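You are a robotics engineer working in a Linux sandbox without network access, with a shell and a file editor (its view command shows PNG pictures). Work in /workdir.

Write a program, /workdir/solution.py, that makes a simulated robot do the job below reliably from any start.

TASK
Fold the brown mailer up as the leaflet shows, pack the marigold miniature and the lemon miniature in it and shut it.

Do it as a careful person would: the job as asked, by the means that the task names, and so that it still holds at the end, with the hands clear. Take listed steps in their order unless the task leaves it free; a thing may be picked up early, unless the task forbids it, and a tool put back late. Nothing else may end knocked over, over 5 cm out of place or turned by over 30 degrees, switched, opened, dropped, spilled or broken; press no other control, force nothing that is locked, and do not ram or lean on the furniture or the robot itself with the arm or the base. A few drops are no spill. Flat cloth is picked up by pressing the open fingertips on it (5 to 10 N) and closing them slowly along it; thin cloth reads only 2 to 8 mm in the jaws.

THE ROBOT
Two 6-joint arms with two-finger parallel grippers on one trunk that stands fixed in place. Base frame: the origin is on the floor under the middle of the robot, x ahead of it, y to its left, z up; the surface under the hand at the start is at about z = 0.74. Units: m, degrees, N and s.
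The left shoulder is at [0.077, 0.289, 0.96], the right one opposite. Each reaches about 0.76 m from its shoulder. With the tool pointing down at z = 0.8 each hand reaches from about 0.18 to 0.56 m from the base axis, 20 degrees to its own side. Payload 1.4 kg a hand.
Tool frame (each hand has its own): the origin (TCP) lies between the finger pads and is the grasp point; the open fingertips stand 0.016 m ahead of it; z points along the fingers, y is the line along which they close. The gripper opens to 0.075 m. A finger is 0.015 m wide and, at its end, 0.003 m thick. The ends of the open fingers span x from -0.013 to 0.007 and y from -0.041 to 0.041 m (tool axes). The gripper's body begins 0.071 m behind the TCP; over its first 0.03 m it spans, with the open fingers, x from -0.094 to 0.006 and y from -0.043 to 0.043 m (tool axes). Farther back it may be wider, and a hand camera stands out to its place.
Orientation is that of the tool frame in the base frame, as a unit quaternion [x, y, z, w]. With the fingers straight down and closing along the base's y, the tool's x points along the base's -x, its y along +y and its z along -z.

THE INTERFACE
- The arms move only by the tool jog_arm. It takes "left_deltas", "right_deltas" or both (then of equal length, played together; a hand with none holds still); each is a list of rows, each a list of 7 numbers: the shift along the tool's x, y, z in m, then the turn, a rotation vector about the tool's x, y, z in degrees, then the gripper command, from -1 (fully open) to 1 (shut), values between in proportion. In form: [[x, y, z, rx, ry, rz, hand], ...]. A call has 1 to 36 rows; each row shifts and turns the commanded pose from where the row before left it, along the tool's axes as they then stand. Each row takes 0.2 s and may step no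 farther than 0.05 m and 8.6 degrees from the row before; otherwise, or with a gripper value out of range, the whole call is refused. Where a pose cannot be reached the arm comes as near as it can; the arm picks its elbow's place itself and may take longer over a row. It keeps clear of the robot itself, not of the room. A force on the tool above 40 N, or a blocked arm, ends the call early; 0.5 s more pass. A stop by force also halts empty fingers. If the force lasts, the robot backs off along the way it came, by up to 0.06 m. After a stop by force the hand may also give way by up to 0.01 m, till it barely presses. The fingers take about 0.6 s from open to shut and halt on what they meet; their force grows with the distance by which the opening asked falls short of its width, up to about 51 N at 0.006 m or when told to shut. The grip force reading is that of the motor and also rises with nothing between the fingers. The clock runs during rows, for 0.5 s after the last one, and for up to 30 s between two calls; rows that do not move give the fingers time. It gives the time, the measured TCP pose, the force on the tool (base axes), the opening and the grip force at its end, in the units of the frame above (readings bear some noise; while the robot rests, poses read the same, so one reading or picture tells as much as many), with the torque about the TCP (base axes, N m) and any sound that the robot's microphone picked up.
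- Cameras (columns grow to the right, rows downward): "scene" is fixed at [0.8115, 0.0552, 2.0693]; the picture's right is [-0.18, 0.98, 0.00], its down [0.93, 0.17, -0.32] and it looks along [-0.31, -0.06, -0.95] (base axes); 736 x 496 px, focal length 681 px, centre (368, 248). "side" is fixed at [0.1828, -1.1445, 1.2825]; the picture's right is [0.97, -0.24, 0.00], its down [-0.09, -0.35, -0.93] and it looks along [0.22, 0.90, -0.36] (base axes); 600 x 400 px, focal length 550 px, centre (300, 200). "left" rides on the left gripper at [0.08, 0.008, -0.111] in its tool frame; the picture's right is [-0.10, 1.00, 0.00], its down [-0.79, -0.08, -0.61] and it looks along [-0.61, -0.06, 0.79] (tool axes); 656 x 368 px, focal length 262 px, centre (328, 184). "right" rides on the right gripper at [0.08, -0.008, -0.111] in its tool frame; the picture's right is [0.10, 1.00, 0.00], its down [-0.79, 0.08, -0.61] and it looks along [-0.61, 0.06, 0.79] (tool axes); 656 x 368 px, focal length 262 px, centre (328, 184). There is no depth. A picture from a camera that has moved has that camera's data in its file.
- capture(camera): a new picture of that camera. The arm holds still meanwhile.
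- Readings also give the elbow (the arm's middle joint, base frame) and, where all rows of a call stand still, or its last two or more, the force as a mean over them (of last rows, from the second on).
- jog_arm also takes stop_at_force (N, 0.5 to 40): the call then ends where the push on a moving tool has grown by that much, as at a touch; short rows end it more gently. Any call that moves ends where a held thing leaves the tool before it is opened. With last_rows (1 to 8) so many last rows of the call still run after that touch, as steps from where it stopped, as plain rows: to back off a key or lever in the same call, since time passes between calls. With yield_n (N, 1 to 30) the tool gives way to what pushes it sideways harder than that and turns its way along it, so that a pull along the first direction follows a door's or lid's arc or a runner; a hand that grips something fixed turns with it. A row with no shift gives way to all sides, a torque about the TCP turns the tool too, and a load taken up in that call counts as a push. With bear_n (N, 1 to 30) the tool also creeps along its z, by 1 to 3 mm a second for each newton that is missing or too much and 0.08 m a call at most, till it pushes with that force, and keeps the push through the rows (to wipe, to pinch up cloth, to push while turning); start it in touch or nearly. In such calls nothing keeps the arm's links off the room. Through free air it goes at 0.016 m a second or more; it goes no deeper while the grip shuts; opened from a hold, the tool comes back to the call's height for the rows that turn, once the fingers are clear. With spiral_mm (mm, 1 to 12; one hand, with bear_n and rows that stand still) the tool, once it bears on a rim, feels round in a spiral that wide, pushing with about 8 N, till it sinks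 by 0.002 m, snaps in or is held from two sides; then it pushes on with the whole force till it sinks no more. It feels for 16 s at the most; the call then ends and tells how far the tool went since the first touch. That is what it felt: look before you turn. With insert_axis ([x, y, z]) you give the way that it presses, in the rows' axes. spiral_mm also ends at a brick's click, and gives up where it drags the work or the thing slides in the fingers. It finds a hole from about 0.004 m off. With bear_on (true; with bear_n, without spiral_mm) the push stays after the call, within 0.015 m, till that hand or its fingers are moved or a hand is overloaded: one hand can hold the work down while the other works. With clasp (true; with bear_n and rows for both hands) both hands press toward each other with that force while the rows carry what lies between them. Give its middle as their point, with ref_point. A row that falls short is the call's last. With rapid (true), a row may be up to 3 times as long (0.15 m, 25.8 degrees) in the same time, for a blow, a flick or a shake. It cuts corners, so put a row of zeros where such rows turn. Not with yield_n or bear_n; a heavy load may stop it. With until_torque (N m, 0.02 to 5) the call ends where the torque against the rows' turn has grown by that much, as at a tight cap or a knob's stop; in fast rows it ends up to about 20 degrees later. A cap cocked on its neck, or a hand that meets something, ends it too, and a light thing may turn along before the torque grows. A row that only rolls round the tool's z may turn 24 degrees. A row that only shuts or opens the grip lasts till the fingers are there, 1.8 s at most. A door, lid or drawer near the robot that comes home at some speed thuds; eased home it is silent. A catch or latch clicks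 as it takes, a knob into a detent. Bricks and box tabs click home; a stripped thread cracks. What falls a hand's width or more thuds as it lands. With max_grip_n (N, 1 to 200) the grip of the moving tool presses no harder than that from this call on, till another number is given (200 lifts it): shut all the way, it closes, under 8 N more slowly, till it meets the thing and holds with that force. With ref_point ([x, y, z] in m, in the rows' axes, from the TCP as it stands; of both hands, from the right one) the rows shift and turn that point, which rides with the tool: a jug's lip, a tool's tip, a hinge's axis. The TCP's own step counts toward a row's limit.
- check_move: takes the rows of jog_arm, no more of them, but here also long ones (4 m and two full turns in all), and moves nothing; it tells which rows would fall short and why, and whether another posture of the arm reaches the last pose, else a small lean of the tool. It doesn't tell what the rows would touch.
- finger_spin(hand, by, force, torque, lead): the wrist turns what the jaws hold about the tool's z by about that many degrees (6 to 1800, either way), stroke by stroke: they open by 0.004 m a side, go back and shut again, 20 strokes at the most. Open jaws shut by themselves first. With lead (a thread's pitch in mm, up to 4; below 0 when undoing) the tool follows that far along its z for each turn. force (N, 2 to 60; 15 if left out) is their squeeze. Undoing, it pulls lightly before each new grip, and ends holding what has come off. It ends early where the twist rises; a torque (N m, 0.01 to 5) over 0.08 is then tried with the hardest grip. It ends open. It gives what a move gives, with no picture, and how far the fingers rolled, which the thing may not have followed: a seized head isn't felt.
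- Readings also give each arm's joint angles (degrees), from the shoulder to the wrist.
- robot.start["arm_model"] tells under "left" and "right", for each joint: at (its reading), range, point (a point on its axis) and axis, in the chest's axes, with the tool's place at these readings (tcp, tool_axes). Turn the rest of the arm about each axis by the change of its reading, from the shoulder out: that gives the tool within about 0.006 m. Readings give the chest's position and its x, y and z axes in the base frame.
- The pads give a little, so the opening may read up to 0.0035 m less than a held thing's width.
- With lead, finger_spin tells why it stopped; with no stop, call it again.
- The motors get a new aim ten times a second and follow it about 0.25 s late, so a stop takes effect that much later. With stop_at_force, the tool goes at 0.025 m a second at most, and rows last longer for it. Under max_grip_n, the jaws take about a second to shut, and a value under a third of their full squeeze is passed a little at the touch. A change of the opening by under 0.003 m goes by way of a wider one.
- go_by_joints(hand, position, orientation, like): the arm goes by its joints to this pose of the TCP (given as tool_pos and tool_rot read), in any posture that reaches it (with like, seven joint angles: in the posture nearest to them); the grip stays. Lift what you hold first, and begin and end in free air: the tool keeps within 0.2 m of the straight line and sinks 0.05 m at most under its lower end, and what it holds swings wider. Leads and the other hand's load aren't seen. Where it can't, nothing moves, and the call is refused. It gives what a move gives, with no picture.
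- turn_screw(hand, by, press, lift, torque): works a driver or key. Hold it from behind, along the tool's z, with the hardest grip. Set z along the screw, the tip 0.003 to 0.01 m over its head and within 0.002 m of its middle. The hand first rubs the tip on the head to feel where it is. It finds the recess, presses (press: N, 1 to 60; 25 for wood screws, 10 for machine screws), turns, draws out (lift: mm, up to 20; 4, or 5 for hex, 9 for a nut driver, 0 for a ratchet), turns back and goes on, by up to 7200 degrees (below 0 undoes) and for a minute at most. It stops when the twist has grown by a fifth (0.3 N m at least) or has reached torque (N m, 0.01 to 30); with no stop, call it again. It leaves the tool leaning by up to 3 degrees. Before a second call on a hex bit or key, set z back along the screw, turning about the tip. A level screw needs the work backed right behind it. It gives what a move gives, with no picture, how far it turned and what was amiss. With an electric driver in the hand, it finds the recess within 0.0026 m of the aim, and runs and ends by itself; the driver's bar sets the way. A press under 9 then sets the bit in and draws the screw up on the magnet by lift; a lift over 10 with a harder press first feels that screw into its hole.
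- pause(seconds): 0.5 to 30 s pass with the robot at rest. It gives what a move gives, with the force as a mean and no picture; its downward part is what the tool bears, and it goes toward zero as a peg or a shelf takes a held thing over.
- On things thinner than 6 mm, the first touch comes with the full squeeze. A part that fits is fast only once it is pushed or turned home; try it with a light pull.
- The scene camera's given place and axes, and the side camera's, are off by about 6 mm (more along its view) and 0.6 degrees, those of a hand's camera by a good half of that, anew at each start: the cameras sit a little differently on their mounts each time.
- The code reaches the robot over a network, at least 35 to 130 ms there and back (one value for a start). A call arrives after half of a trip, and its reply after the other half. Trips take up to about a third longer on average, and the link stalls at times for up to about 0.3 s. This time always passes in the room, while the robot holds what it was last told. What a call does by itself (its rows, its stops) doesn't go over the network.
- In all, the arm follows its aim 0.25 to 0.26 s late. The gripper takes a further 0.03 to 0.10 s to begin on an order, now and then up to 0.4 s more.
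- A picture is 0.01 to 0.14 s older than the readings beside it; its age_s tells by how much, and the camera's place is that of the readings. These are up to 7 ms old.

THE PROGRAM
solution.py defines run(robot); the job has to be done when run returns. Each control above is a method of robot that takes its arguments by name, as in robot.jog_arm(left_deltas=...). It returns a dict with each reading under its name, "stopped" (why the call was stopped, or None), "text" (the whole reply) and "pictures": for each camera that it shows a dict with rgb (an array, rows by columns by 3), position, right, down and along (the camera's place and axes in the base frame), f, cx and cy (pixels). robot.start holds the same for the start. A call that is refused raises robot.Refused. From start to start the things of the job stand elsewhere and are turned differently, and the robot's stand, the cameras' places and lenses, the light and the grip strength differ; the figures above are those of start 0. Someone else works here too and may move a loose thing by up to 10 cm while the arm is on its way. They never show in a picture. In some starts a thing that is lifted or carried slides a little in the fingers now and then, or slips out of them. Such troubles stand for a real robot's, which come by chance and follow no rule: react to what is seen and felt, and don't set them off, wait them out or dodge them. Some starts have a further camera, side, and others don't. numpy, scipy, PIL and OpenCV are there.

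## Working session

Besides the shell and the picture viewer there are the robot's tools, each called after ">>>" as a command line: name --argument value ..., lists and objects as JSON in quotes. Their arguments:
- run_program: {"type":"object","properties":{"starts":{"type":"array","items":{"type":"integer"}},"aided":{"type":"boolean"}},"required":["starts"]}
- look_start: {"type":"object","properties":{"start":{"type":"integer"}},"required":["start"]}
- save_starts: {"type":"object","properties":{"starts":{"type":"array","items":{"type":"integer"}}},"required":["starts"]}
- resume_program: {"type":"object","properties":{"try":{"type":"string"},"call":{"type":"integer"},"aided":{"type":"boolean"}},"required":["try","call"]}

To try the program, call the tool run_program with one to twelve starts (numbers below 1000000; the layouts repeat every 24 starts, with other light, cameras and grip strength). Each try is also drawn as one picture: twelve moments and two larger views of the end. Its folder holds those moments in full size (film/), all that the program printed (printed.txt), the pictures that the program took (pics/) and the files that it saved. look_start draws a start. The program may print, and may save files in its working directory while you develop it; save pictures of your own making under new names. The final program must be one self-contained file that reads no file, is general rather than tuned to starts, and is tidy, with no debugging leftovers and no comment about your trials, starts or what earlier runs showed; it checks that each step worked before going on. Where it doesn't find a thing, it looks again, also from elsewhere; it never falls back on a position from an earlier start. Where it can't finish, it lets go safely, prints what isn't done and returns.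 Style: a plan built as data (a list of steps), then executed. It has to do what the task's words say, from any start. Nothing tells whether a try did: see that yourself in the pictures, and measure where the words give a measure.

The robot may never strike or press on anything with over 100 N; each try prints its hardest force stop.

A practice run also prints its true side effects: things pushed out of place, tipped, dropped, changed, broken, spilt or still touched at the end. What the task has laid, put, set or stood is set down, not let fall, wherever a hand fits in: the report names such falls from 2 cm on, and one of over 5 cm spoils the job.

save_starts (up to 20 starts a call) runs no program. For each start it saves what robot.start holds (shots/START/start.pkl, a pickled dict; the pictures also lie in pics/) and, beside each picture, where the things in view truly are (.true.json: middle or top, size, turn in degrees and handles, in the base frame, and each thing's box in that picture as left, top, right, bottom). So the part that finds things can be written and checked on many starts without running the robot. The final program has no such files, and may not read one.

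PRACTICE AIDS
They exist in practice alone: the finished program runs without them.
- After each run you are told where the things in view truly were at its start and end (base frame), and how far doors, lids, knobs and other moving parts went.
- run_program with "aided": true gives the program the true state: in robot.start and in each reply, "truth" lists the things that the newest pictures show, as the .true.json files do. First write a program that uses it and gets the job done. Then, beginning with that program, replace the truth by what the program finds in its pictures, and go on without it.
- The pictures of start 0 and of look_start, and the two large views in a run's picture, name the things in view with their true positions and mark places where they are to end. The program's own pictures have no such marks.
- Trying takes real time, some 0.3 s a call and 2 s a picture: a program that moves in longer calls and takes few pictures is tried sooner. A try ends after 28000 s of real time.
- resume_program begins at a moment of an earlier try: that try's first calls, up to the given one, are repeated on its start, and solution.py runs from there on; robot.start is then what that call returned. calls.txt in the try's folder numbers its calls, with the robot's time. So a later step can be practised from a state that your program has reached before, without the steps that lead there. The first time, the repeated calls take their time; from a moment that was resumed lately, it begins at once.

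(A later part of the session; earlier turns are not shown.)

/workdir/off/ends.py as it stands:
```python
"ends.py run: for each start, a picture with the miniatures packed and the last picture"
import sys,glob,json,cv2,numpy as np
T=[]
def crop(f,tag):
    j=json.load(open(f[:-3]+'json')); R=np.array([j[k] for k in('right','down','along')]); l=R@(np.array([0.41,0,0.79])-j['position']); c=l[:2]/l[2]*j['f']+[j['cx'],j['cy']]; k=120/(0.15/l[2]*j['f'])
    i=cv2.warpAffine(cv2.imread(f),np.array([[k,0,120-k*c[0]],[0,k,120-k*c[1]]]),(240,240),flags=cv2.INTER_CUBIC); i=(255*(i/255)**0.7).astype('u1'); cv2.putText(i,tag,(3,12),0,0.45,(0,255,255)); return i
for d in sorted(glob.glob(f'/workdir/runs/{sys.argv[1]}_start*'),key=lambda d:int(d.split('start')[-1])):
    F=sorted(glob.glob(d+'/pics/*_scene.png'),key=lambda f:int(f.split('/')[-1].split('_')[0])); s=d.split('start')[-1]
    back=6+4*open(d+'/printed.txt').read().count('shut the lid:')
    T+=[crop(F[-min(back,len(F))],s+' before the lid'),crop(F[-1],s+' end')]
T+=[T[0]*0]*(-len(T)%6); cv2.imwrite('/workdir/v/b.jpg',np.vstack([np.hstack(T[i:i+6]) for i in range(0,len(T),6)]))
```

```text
truly, parts that move: brown mailer left inner wall turns from 90 (shut) to 0 (open) degrees: 0 at the start, 0 to 96.9 on the way, 92.4 at the end; brown mailer left wall top turns from 90 (shut) to 0 (open) degrees: 0 at the start, -0.8 to 102.7 on the way, 87.5 at the end; brown mailer left front ear turns from 90 (shut) to 0 (open) degrees: -0 at the start, -18.6 to 147.7 on the way, 89.4 at the end; brown mailer left outer wall turns from 90 (shut) to 0 (open) degrees: -0 at the start, -0.4 to 90.5 on the way, 89.5 at the end; brown mailer left back ear turns from 90 (shut) to 0 (open) degrees: 0 at the start, -12.1 to 153.8 on the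 way, 89.4 at the end; brown mailer front wall turns from 90 (shut) to 0 (open) degrees: 0 at the start, -1.6 to 149.2 on the way, 86 at the end; brown mailer right inner wall turns from 90 (shut) to 0 (open) degrees: 0 at the start, 0 to 95.4 on the way, 91.2 at the end; brown mailer right wall top turns from 90 (shut) to 0 (open) degrees: 0 at the start, 0 to 100.3 on the way, 88.1 at the end

start 158: the program ran to its end; ended at 1114 s after 672 calls; force stops 0; side effects: none; picture: runs/085_start158/film.png
truly, at the start (base frame, m): brown mailer middle [0.453, 0.104, 0.741], turned -116.0 degrees; marigold miniature middle [0.501, 0.44, 0.748], turned 69.0 degrees; brown mailer inside top [0.457, 0.102, 0.742], turned -116.0 degrees; lemon miniature middle [0.416, -0.217, 0.748], turned 54.0 degrees; brown mailer right inner wall middle [0.376, -0.054, 0.741], turned to 0.0 degrees (shut 90.0, open 0.0); brown mailer right wall top middle [0.388, -0.028, 0.741], turned to 0.0 degrees (shut 90.0, open 0.0); brown mailer right outer wall middle [0.401, -0.002, 0.741], turned to -0.0 degrees (shut 90.0, open 0.0); brown mailer right front ear middle [0.333, 0.038, 0.741], turned to -0.0 degrees (shut 90.0, open 0.0); brown mailer front wall middle [0.381, 0.139, 0.741], turned to 0.0 degrees (shut 90.0, open 0.0); brown mailer left front ear middle [0.431, 0.239, 0.741], turned to -0.0 degrees (shut 90.0, open 0.0); brown mailer right back ear middle [0.475, -0.031, 0.741], turned to 0.0 degrees (shut 90.0, open 0.0); brown mailer left outer wall middle [0.505, 0.21, 0.741], turned to -0.0 degrees (shut 90.0, open 0.0); brown mailer left wall top middle [0.518, 0.236, 0.741], turned to 0.0 degrees (shut 90.0, open 0.0); brown mailer left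 inner wall middle [0.531, 0.262, 0.741], turned to 0.0 degrees (shut 90.0, open 0.0); brown mailer right lid wing middle [0.553, -0.059, 0.741], turned to 0.0 degrees (shut 90.0, open 0.0); brown mailer back wall middle [0.525, 0.069, 0.741], turned to -0.0 degrees (shut 90.0, open 0.0)
truly, at the end (base frame, m): brown mailer middle [0.391, -0.019, 0.741], turned -82.0 degrees; brown mailer right wall top middle [0.403, -0.106, 0.795], turned to 88.2 degrees (shut 90.0, open 0.0); brown mailer right front ear middle [0.372, -0.111, 0.768], turned to 89.4 degrees (shut 90.0, open 0.0); brown mailer left wall top middle [0.378, 0.069, 0.795], turned to 88.0 degrees (shut 90.0, open 0.0); brown mailer right outer wall middle [0.404, -0.109, 0.768], turned to 89.4 degrees (shut 90.0, open 0.0); brown mailer right inner wall middle [0.403, -0.104, 0.769], turned to 91.0 degrees (shut 90.0, open 0.0); brown mailer left front ear middle [0.346, 0.065, 0.768], turned to 89.4 degrees (shut 90.0, open 0.0); brown mailer left outer wall middle [0.378, 0.072, 0.768], turned to 89.5 degrees (shut 90.0, open 0.0); brown mailer right lid wing middle [0.408, -0.1, 0.773], turned to 88.9 degrees (shut 90.0, open 0.0); brown mailer left inner wall middle [0.378, 0.067, 0.769], turned to 92.0 degrees (shut 90.0, open 0.0); brown mailer left lid wing middle [0.385, 0.064, 0.773], turned to 89.4 degrees (shut 90.0, open 0.0); brown mailer front wall middle [0.336, -0.026, 0.768], turned to 86.1 degrees (shut 90.0, open 0.0); brown mailer tuck flap middle [0.343, -0.025, 0.767], turned to 80.5 degrees (shut 90.0, open 0.0); brown mailer lid middle [0.397, -0.018, 0.793], turned to 98.2 degrees (shut 90.0, open 0.0)
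truly, parts that move: brown mailer right inner wall turns from 90 (shut) to 0 (open) degrees: 0 at the start, -0.3 to 107.6 on the way, 91 at the end; brown mailer right wall top turns from 90 (shut) to 0 (open) degrees: 0 at the start, 0 to 101.9 on the way, 88.2 at the end; brown mailer right outer wall turns from 90 (shut) to 0 (open) degrees: -0 at the start, -0.3 to 90.6 on the way, 89.4 at the end; brown mailer right front ear turns from 90 (shut) to 0 (open) degrees: -0 at the start, -16.4 to 145.2 on the way, 89.4 at the end; brown mailer front wall turns from 90 (shut) to 0 (open) degrees: 0 at the start, -0.3 to 148.5 on the way, 86.1 at the end; brown mailer left front ear turns from 90 (shut) to 0 (open) degrees: -0 at the start, -16.4 to 151.2 on the way, 89.4 at the end; brown mailer right back ear turns from 90 (shut) to 0 (open) degrees: 0 at the start, -12.8 to 150.2 on the way, 89.4 at the end; brown mailer left outer wall turns from 90 (shut) to 0 (open) degrees: -0 at the start, -0.9 to 90.4 on the way, 89.5 at the end
Trouble in trying to fold the back wall: the finger did not meet the flap's edge

start 161: the program ran to its end; ended at 1008 s after 599 calls; force stops 0; side effects: none; picture: runs/085_start161/film.png
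truly, at the start (base frame, m): brown mailer middle [0.464, -0.076, 0.741], turned -86.0 degrees; marigold miniature middle [0.479, 0.258, 0.748], turned 84.0 degrees; brown mailer inside top [0.468, -0.076, 0.742], turned -86.0 degrees; lemon miniature middle [0.525, -0.389, 0.748], turned -166.0 degrees; brown mailer right inner wall middle [0.475, -0.252, 0.741], turned to 0.0 degrees (shut 90.0, open 0.0); brown mailer right front ear middle [0.392, -0.193, 0.741], turned to -0.0 degrees (shut 90.0, open 0.0); brown mailer right wall top middle [0.473, -0.224, 0.741], turned to 0.0 degrees (shut 90.0, open 0.0); brown mailer left inner wall middle [0.453, 0.099, 0.741], turned to 0.0 degrees (shut 90.0, open 0.0)
truly, at the end (base frame, m): brown mailer left wall top middle [0.395, 0.093, 0.795], turned to 88.8 degrees (shut 90.0, open 0.0); brown mailer right wall top middle [0.416, -0.083, 0.795], turned to 87.8 degrees (shut 90.0, open 0.0); brown mailer right front ear middle [0.385, -0.087, 0.767], turned to 89.4 degrees (shut 90.0, open 0.0); brown mailer left outer wall middle [0.394, 0.095, 0.768], turned to 89.5 degrees (shut 90.0, open 0.0); brown mailer left inner wall middle [0.395, 0.09, 0.769], turned to 91.2 degrees (shut 90.0, open 0.0); brown mailer left lid wing middle [0.401, 0.088, 0.773], turned to 88.1 degrees (shut 90.0, open 0.0); brown mailer right outer wall middle [0.416, -0.086, 0.768], turned to 89.5 degrees (shut 90.0, open 0.0); brown mailer right inner wall middle [0.416, -0.081, 0.769], turned to 91.4 degrees (shut 90.0, open 0.0); brown mailer right lid wing middle [0.421, -0.077, 0.773], turned to 88.9 degrees (shut 90.0, open 0.0); brown mailer front wall middle [0.351, -0.002, 0.768], turned to 87.6 degrees (shut 90.0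, open 0.0); brown mailer tuck flap middle [0.357, -0.001, 0.767], turned to 80.5 degrees (shut 90.0, open 0.0); brown mailer lid middle [0.412, 0.006, 0.793], turned to 98.2 degrees (shut 90.0, open 0.0)
truly, parts that move: brown mailer right inner wall turns from 90 (shut) to 0 (open) degrees: 0 at the start, 0 to 106.7 on the way, 91.4 at the end; brown mailer right front ear turns from 90 (shut) to 0 (open) degrees: -0 at the start, -25 to 146.2 on the way, 89.4 at the end; brown mailer right wall top turns from 90 (shut) to 0 (open) degrees: 0 at the start, 0 to 101.9 on the way, 87.8 at the end; brown mailer left inner wall turns from 90 (shut) to 0 (open) degrees: 0 at the start, 0 to 107.4 on the way, 91.2 at the end; brown mailer right outer wall turns from 90 (shut) to 0 (open) degrees: -0 at the start, -0.8 to 90.5 on the way, 89.5 at the end; brown mailer front wall turns from 90 (shut) to 0 (open) degrees: 0 at the start, -2 to 151.6 on the way, 87.6 at the end; brown mailer right back ear turns from 90 (shut) to 0 (open) degrees: 0 at the start, -4.3 to 153.7 on the way, 89.4 at the end; brown mailer left wall top turns from 90 (shut) to 0 (open) degrees: 0 at the start, -0.8 to 102.4 on the way, 88.8 at the end

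start 162: the program ran to its end; ended at 1083 s after 639 calls; force stops 0; side effects: none; picture: runs/085_start162/film.png
truly, at the start (base frame, m): brown mailer middle [0.392, 0.077, 0.741], turned -71.0 degrees; marigold miniature middle [0.538, 0.343, 0.748], turned 82.0 degrees; brown mailer inside top [0.396, 0.078, 0.742], turned -71.0 degrees; lemon miniature middle [0.5, -0.182, 0.748], turned -153.0 degrees; brown mailer left inner wall middle [0.334, 0.243, 0.741], turned to 0.0 degrees (shut 90.0, open 0.0); brown mailer left wall top middle [0.344, 0.216, 0.741], turned to 0.0 degrees (shut 90.0, open 0.0); brown mailer left outer wall middle [0.353, 0.188, 0.741], turned to -0.0 degrees (shut 90.0, open 0.0); brown mailer left front ear middle [0.281, 0.156, 0.741], turned to -0.0 degrees (shut 90.0, open 0.0); brown mailer left back ear middle [0.43, 0.208, 0.741], turned to 0.0 degrees (shut 90.0, open 0.0); brown mailer right inner wall middle [0.45, -0.089, 0.741], turned to 0.0 degrees (shut 90.0, open 0.0)
truly, at the end (base frame, m): brown mailer left wall top middle [0.395, 0.087, 0.795], turned to 88.1 degrees (shut 90.0, open 0.0); brown mailer right wall top middle [0.41, -0.09, 0.795], turned to 87.4 degrees (shut 90.0, open 0.0); brown mailer right front ear middle [0.378, -0.092, 0.768], turned to 89.4 degrees (shut 90.0, open 0.0); brown mailer left outer wall middle [0.395, 0.089, 0.768], turned to 89.5 degrees (shut 90.0, open 0.0); brown mailer right outer wall middle [0.41, -0.092, 0.768], turned to 89.5 degrees (shut 90.0, open 0.0); brown mailer left inner wall middle [0.395, 0.085, 0.769], turned to 91.8 degrees (shut 90.0, open 0.0); brown mailer right inner wall middle [0.409, -0.087, 0.769], turned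 to 91.8 degrees (shut 90.0, open 0.0); brown mailer left lid wing middle [0.401, 0.082, 0.773], turned to 88.4 degrees (shut 90.0, open 0.0); brown mailer right lid wing middle [0.415, -0.083, 0.773], turned to 89.3 degrees (shut 90.0, open 0.0); brown mailer left back ear middle [0.428, 0.09, 0.769], turned to 89.4 degrees (shut 90.0, open 0.0); brown mailer front wall middle [0.348, -0.006, 0.768], turned to 87.0 degrees (shut 90.0, open 0.0); brown mailer tuck flap middle [0.354, -0.005, 0.767], turned to 80.5 degrees (shut 90.0, open 0.0)
truly, parts that move: brown mailer left inner wall turns from 90 (shut) to 0 (open) degrees: 0 at the start, -0.7 to 106.2 on the way, 91.8 at the end; brown mailer left wall top turns from 90 (shut) to 0 (open) degrees: 0 at the start, -0.9 to 101.7 on the way, 88.1 at the end; brown mailer left outer wall turns from 90 (shut) to 0 (open) degrees: -0 at the start, -0.6 to 90.5 on the way, 89.5 at the end; brown mailer left front ear turns from 90 (shut) to 0 (open) degrees: -0 at the start, -22 to 150.1 on the way, 89.4 at the end; brown mailer left back ear turns from 90 (shut) to 0 (open) degrees: 0 at the start, -4.3 to 154.1 on the way, 89.4 at the end; brown mailer right inner wall turns from 90 (shut) to 0 (open) degrees: 0 at the start, 0 to 107.1 on the way, 91.8 at the end; brown mailer left lid wing turns from 90 (shut) to 0 (open) degrees: 0 at the start, -0.2 to 168.9 on the way, 88.4 at the end; brown mailer back wall turns from 90 (shut) to 0 (open) degrees: -0 at the start, -0.1 to 142.9 on the way, 84 at the end
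Trouble in trying to move the marigold miniature out of the way: the jaws do not hold the miniature

start 163: the program ran to its end; ended at 1099 s after 694 calls; force stops 0; side effects: none; picture: runs/085_start163/film.png
truly, at the start (base frame, m): brown mailer middle [0.451, 0.051, 0.741], turned -64.0 degrees; marigold miniature middle [0.521, 0.352, 0.748], turned -50.0 degrees; brown mailer inside top [0.454, 0.053, 0.742], turned -64.0 degrees; lemon miniature middle [0.446, -0.192, 0.748], turned 53.0 degrees; brown mailer left inner wall middle [0.374, 0.209, 0.741], turned to 0.0 degrees (shut 90.0, open 0.0); brown mailer left wall top middle [0.386, 0.183, 0.741], turned to 0.0 degrees (shut 90.0, open 0.0); brown mailer left outer wall middle [0.399, 0.157, 0.741], turned to -0.0 degrees (shut 90.0, open 0.0); brown mailer left back ear middle [0.473, 0.186, 0.741], turned to 0.0 degrees (shut 90.0, open 0.0); brown mailer left front ear middle [0.331, 0.117, 0.741], turned to -0.0 degrees (shut 90.0, open 0.0); brown mailer left lid wing middle [0.551, 0.214, 0.741], turned to 0.0 degrees (shut 90.0, open 0.0); brown mailer back wall middle [0.523, 0.086, 0.741], turned to -0.0 degrees (shut 90.0, open 0.0); brown mailer front wall middle [0.379, 0.016, 0.741], turned to 0.0 degrees (shut 90.0, open 0.0); brown mailer lid middle [0.595, 0.121, 0.741], turned to -0.0 degrees (shut 90.0, open 0.0); brown mailer tuck flap middle [0.663, 0.154, 0.741], turned to -0.0 degrees (shut 90.0, open 0.0); brown mailer right back ear middle [0.571, -0.015, 0.741], turned to 0.0 degrees (shut 90.0, open 0.0); brown mailer right outer wall middle [0.502, -0.055, 0.741], turned to -0.0 degrees (shut 90.0, open 0.0)
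truly, at the end (base frame, m): brown mailer left wall top middle [0.41, 0.1, 0.795], turned to 88.0 degrees (shut 90.0, open 0.0); brown mailer left front ear middle [0.378, 0.099, 0.768], turned to 89.4 degrees (shut 90.0, open 0.0); brown mailer left outer wall middle [0.41, 0.102, 0.768], turned to 89.5 degrees (shut 90.0, open 0.0); brown mailer right wall top middle [0.414, -0.078, 0.795], turned to 87.3 degrees (shut 90.0, open 0.0); brown mailer left inner wall middle [0.41, 0.097, 0.769], turned to 92.1 degrees (shut 90.0, open 0.0); brown mailer left lid wing middle [0.416, 0.094, 0.773], turned to 88.0 degrees (shut 90.0, open 0.0); brown mailer right front ear middle [0.382, -0.078, 0.768], turned to 89.4 degrees (shut 90.0, open 0.0); brown mailer right outer wall middle [0.414, -0.08, 0.768], turned to 89.4 degrees (shut 90.0, open 0.0); brown mailer right inner wall middle [0.414, -0.075, 0.769], turned to 91.9 degrees (shut 90.0, open 0.0); brown mailer right lid wing middle [0.42, -0.072, 0.773], turned to 88.9 degrees (shut 90.0, open 0.0); brown mailer lid middle [0.419, 0.011, 0.793], turned to 98.3 degrees (shut 90.0, open 0.0); brown mailer front wall middle [0.356, 0.01, 0.768], turned to 85.4 degrees (shut 90.0, open 0.0); brown mailer tuck flap middle [0.364, 0.01, 0.767], turned to 80.4 degrees (shut 90.0, open 0.0)
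truly, parts that move: brown mailer left inner wall turns from 90 (shut) to 0 (open) degrees: 0 at the start, 0 to 106.7 on the way, 92.1 at the end; brown mailer left wall top turns from 90 (shut) to 0 (open) degrees: 0 at the start, -0.8 to 101.3 on the way, 88 at the end; brown mailer left outer wall turns from 90 (shut) to 0 (open) degrees: -0 at the start, -0.3 to 90.4 on the way, 89.5 at the end; brown mailer left back ear turns from 90 (shut) to 0 (open) degrees: 0 at the start, -11.8 to 153 on the way, 89.4 at the end; brown mailer left front ear turns from 90 (shut) to 0 (open) degrees: -0 at the start, -17 to 147.2 on the way, 89.4 at the end; brown mailer left lid wing turns from 90 (shut) to 0 (open) degrees: 0 at the start, -0.8 to 167.2 on the way, 88 at the end; brown mailer back wall turns from 90 (shut) to 0 (open) degrees: -0 at the start, -0.1 to 143.6 on the way, 84 at the end; brown mailer front wall turns from 90 (shut) to 0 (open) degrees: 0 at the start, -0.8 to 148.7 on the way, 85.4 at the end
Trouble in trying to roll and lock the right wall: the finger did not meet the flap's edge
Trouble in trying to pack the marigold miniature: stopped in row 11 (left hand): the held thing left the tool; the commanded pose is now the measured one

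start 165: the program ran to its end; ended at 1074 s after 641 calls; force stops 0; side effects: none; picture: runs/085_start165/film.png
truly, at the start (base frame, m): brown mailer middle [0.49, 0.075, 0.741], turned -75.0 degrees; marigold miniature middle [0.44, 0.344, 0.748], turned 88.0 degrees; brown mailer inside top [0.494, 0.076, 0.742], turned -75.0 degrees; lemon miniature middle [0.545, -0.211, 0.748], turned 178.0 degrees; brown mailer right front ear middle [0.442, -0.052, 0.741], turned to -0.0 degrees (shut 90.0, open 0.0); brown mailer left front ear middle [0.386, 0.164, 0.741], turned to -0.0 degrees (shut 90.0, open 0.0); brown mailer front wall middle [0.413, 0.055, 0.741], turned to 0.0 degrees (shut 90.0, open 0.0); brown mailer left outer wall middle [0.461, 0.19, 0.741], turned to -0.0 degrees (shut 90.0, open 0.0); brown mailer left wall top middle [0.453, 0.218, 0.741], turned to 0.0 degrees (shut 90.0, open 0.0); brown mailer right outer wall middle [0.52, -0.039, 0.741], turned to -0.0 degrees (shut 90.0, open 0.0); brown mailer left inner wall middle [0.446, 0.246, 0.741], turned to 0.0 degrees (shut 90.0, open 0.0); brown mailer right wall top middle [0.527, -0.067, 0.741], turned to 0.0 degrees (shut 90.0, open 0.0); brown mailer right inner wall middle [0.534, -0.095, 0.741], turned to 0.0 degrees (shut 90.0, open 0.0); brown mailer left back ear middle [0.539, 0.203, 0.741], turned to 0.0 degrees (shut 90.0, open 0.0); brown mailer right back ear middle [0.595, -0.013, 0.741], turned to 0.0 degrees (shut 90.0, open 0.0); brown mailer back wall middle [0.568, 0.096, 0.741], turned to -0.0 degrees (shut 90.0, open 0.0)
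truly, at the end (base frame, m): brown mailer right wall top middle [0.416, -0.096, 0.795], turned to 87.7 degrees (shut 90.0, open 0.0); brown mailer right front ear middle [0.384, -0.099, 0.768], turned to 89.4 degrees (shut 90.0, open 0.0); brown mailer left wall top middle [0.395, 0.081, 0.795], turned to 88.6 degrees (shut 90.0, open 0.0); brown mailer right outer wall middle [0.416, -0.098, 0.768], turned to 89.4 degrees (shut 90.0, open 0.0); brown mailer right inner wall middle [0.416, -0.093, 0.769], turned to 91.5 degrees (shut 90.0, open 0.0); brown mailer left front ear middle [0.363, 0.077, 0.768], turned to 89.4 degrees (shut 90.0, open 0.0); brown mailer left outer wall middle [0.395, 0.083, 0.768], turned to 89.5 degrees (shut 90.0, open 0.0); brown mailer right lid wing middle [0.421, -0.089, 0.773], turned to 88.9 degrees (shut 90.0, open 0.0); brown mailer left inner wall middle [0.395, 0.078, 0.769], turned to 91.4 degrees (shut 90.0, open 0.0); brown mailer left lid wing middle [0.402, 0.076, 0.773], turned to 88.0 degrees (shut 90.0, open 0.0); brown mailer front wall middle [0.351, -0.014, 0.768], turned to 86.2 degrees (shut 90.0, open 0.0); brown mailer tuck flap middle [0.357, -0.013, 0.767], turned to 80.5 degrees (shut 90.0, open 0.0); brown mailer lid middle [0.412, -0.007, 0.793], turned to 98.2 degrees (shut 90.0, open 0.0)
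truly, parts that move: brown mailer right front ear turns from 90 (shut) to 0 (open) degrees: -0 at the start, -17.8 to 149.7 on the way, 89.4 at the end; brown mailer left front ear turns from 90 (shut) to 0 (open) degrees: -0 at the start, -17.8 to 150.1 on the way, 89.4 at the end; brown mailer front wall turns from 90 (shut) to 0 (open) degrees: 0 at the start, -0.3 to 149 on the way, 86.2 at the end; brown mailer left outer wall turns from 90 (shut) to 0 (open) degrees: -0 at the start, -0.3 to 90.6 on the way, 89.5 at the end; brown mailer left wall top turns from 90 (shut) to 0 (open) degrees: 0 at the start, -0.7 to 102.1 on the way, 88.6 at the end; brown mailer right outer wall turns from 90 (shut) to 0 (open) degrees: -0 at the start, -1 to 90.4 on the way, 89.4 at the end; brown mailer left inner wall turns from 90 (shut) to 0 (open) degrees: 0 at the start, -0.3 to 107.6 on the way, 91.4 at the end; brown mailer right wall top turns from 90 (shut) to 0 (open) degrees: 0 at the start, -0.2 to 101.5 on the way, 87.7 at the end

start 166: the program ran to its end; ended at 1021 s after 631 calls; force stops 0; side effects: none; picture: runs/085_start166/film.png
truly, at the start (base frame, m): brown mailer middle [0.543, 0.041, 0.741], turned 23.0 degrees; marigold miniature middle [0.395, 0.348, 0.748], turned 87.0 degrees; brown mailer inside top [0.542, 0.045, 0.742], turned 23.0 degrees; lemon miniature middle [0.508, -0.219, 0.748], turned -164.0 degrees; brown mailer left inner wall middle [0.382, -0.029, 0.741], turned to 0.0 degrees (shut 90.0, open 0.0); brown mailer left wall top middle [0.408, -0.017, 0.741], turned to 0.0 degrees (shut 90.0, open 0.0); brown mailer left outer wall middle [0.435, -0.006, 0.741], turned to -0.0 degrees (shut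 90.0, open 0.0); brown mailer left front ear middle [0.472, -0.076, 0.741], turned to -0.0 degrees (shut 90.0, open 0.0); brown mailer left back ear middle [0.409, 0.069, 0.741], turned to -0.0 degrees (shut 90.0, open 0.0); brown mailer left lid wing middle [0.385, 0.149, 0.741], turned to -0.0 degrees (shut 90.0, open 0.0); brown mailer front wall middle [0.575, -0.032, 0.741], turned to 0.0 degrees (shut 90.0, open 0.0); brown mailer tuck flap middle [0.45, 0.258, 0.741], turned to 0.0 degrees (shut 90.0, open 0.0); brown mailer back wall middle [0.511, 0.115, 0.741], turned to -0.0 degrees (shut 90.0, open 0.0); brown mailer lid middle [0.48, 0.188, 0.741], turned to -0.0 degrees (shut 90.0, open 0.0); brown mailer right lid wing middle [0.573, 0.23, 0.741], turned to -0.0 degrees (shut 90.0, open 0.0); brown mailer right front ear middle [0.677, 0.013, 0.741], turned to -0.0 degrees (shut 90.0, open 0.0)
truly, at the end (base frame, m): brown mailer left wall top middle [0.392, 0.088, 0.795], turned to 88.0 degrees (shut 90.0, open 0.0); brown mailer right wall top middle [0.401, -0.09, 0.795], turned to 87.5 degrees (shut 90.0, open 0.0); brown mailer left front ear middle [0.36, 0.086, 0.768], turned to 89.4 degrees (shut 90.0, open 0.0); brown mailer left outer wall middle [0.392, 0.09, 0.768], turned to 89.5 degrees (shut 90.0, open 0.0); brown mailer right front ear middle [0.369, -0.091, 0.768], turned to 89.4 degrees (shut 90.0, open 0.0); brown mailer left inner wall middle [0.392, 0.085, 0.769], turned to 92.0 degrees (shut 90.0, open 0.0); brown mailer left lid wing middle [0.398, 0.082, 0.773], turned to 88.0 degrees (shut 90.0, open 0.0); brown mailer right outer wall middle [0.401, -0.092, 0.768], turned to 89.5 degrees (shut 90.0, open 0.0); brown mailer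 right inner wall middle [0.401, -0.087, 0.769], turned to 91.7 degrees (shut 90.0, open 0.0); brown mailer right lid wing middle [0.407, -0.084, 0.773], turned to 88.9 degrees (shut 90.0, open 0.0); brown mailer lid middle [0.403, -0.001, 0.793], turned to 98.3 degrees (shut 90.0, open 0.0); brown mailer front wall middle [0.342, -0.004, 0.768], turned to 87.0 degrees (shut 90.0, open 0.0)
truly, parts that move: brown mailer left inner wall turns from 90 (shut) to 0 (open) degrees: 0 at the start, -0.1 to 108.3 on the way, 92 at the end; brown mailer left wall top turns from 90 (shut) to 0 (open) degrees: 0 at the start, -0.7 to 100.9 on the way, 88 at the end; brown mailer left outer wall turns from 90 (shut) to 0 (open) degrees: -0 at the start, -0.2 to 90.5 on the way, 89.5 at the end; brown mailer left front ear turns from 90 (shut) to 0 (open) degrees: -0 at the start, -21.1 to 150.9 on the way, 89.4 at the end; brown mailer left back ear turns from 90 (shut) to 0 (open) degrees: -0 at the start, -12.7 to 153.3 on the way, 89.4 at the end; brown mailer left lid wing turns from 90 (shut) to 0 (open) degrees: -0 at the start, -0 to 165.9 on the way, 88 at the end; brown mailer front wall turns from 90 (shut) to 0 (open) degrees: 0 at the start, -0.2 to 150.2 on the way, 87 at the end; brown mailer tuck flap turns from 90 (shut) to 0 (open) degrees: 0 at the start, -2.6 to 111 on the way, 80.4 at the end
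Trouble in trying to fold the back wall: the finger did not meet the flap's edge
```

```bash
cd /workdir; cmp solution.py /tmp/solution_085.py && echo "same as tested"; grep -nE "open\(|pickle|truth|dbg|sys\.path|TODO" solution.py; grep -n "^import\|^from" solution.py; for d in runs/085_start*; do echo "$d: $(cat $d/printed.txt | tr '\n' '|')"; done; python off/ends.py 085
```

```text
same as tested
4:from the table. For the left hand u is mirrored, so one set of moves serves both sides.
6:import re
7:from collections import namedtuple
8:from contextlib import contextmanager
10:import cv2
11:import numpy as np
12:from scipy.linalg import block_diag
13:from scipy.optimize import least_squares
14:from scipy.spatial import cKDTree
15:from scipy.spatial.transform import Rotation
runs/085_start145: 
runs/085_start148: 
runs/085_start150: Trouble in trying to fold the lid forward: felt nothing under the fingers|
runs/085_start151: Trouble in trying to fold the back wall: the finger did not meet the flap's edge|
runs/085_start152: 
runs/085_start155: 
runs/085_start158: Trouble in trying to fold the back wall: the finger did not meet the flap's edge|
runs/085_start161: 
runs/085_start162: Trouble in trying to move the marigold miniature out of the way: the jaws do not hold the miniature|
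runs/085_start163: Trouble in trying to roll and lock the right wall: the finger did not meet the flap's edge|Trouble in trying to pack the marigold miniature: stopped in row 11 (left hand): the held thing left the tool; the commanded pose is now the measured one|
runs/085_start165: 
runs/085_start166: Trouble in trying to fold the back wall: the finger did not meet the flap's edge|
```

View /workdir/v/b.jpg

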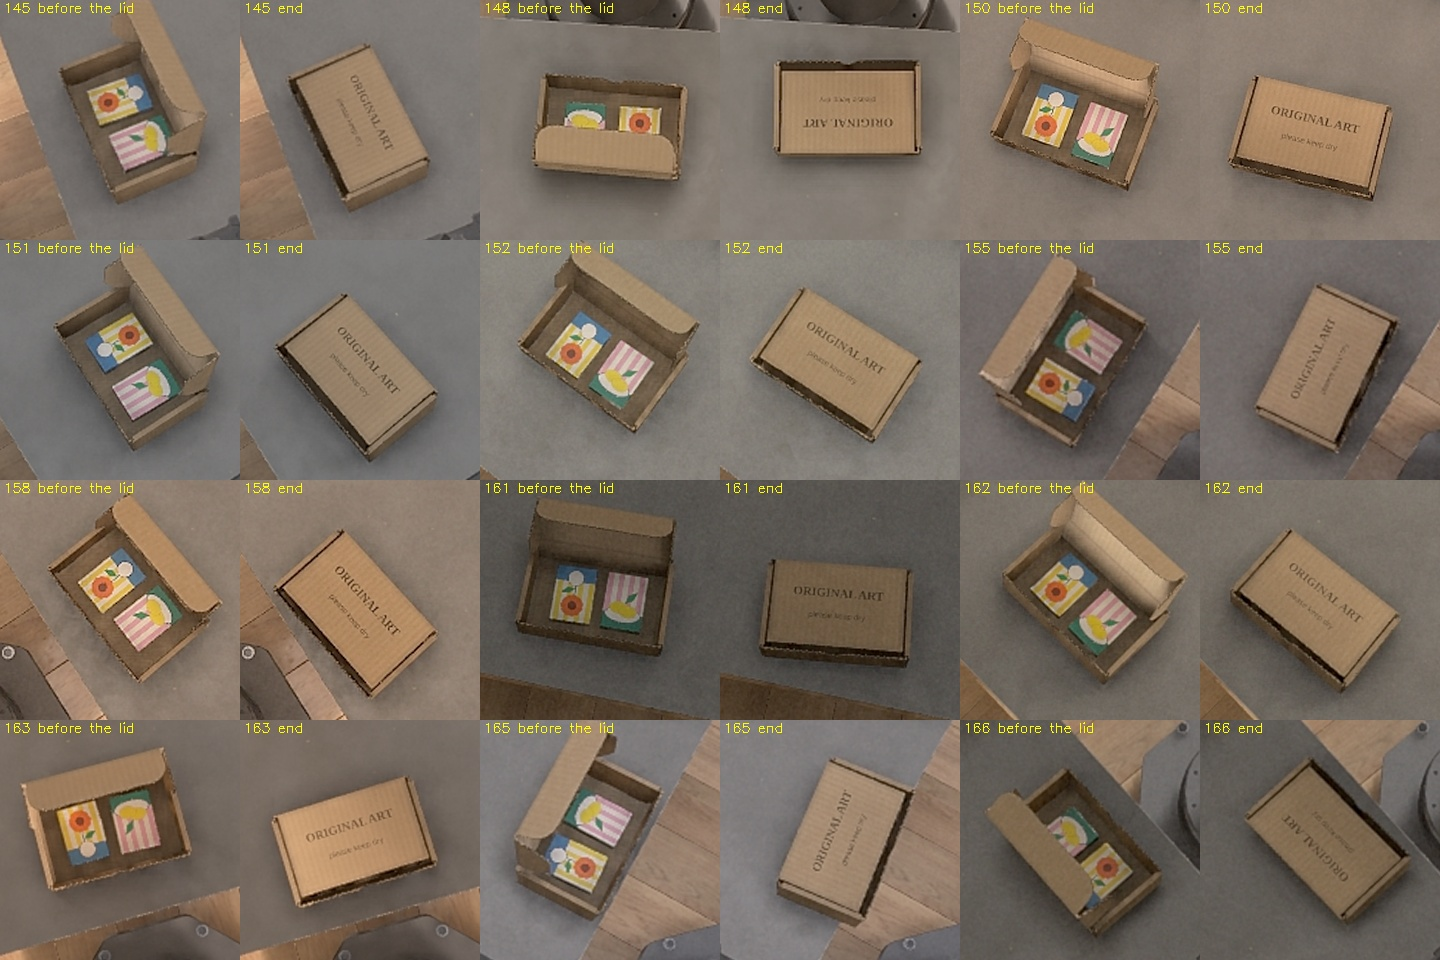

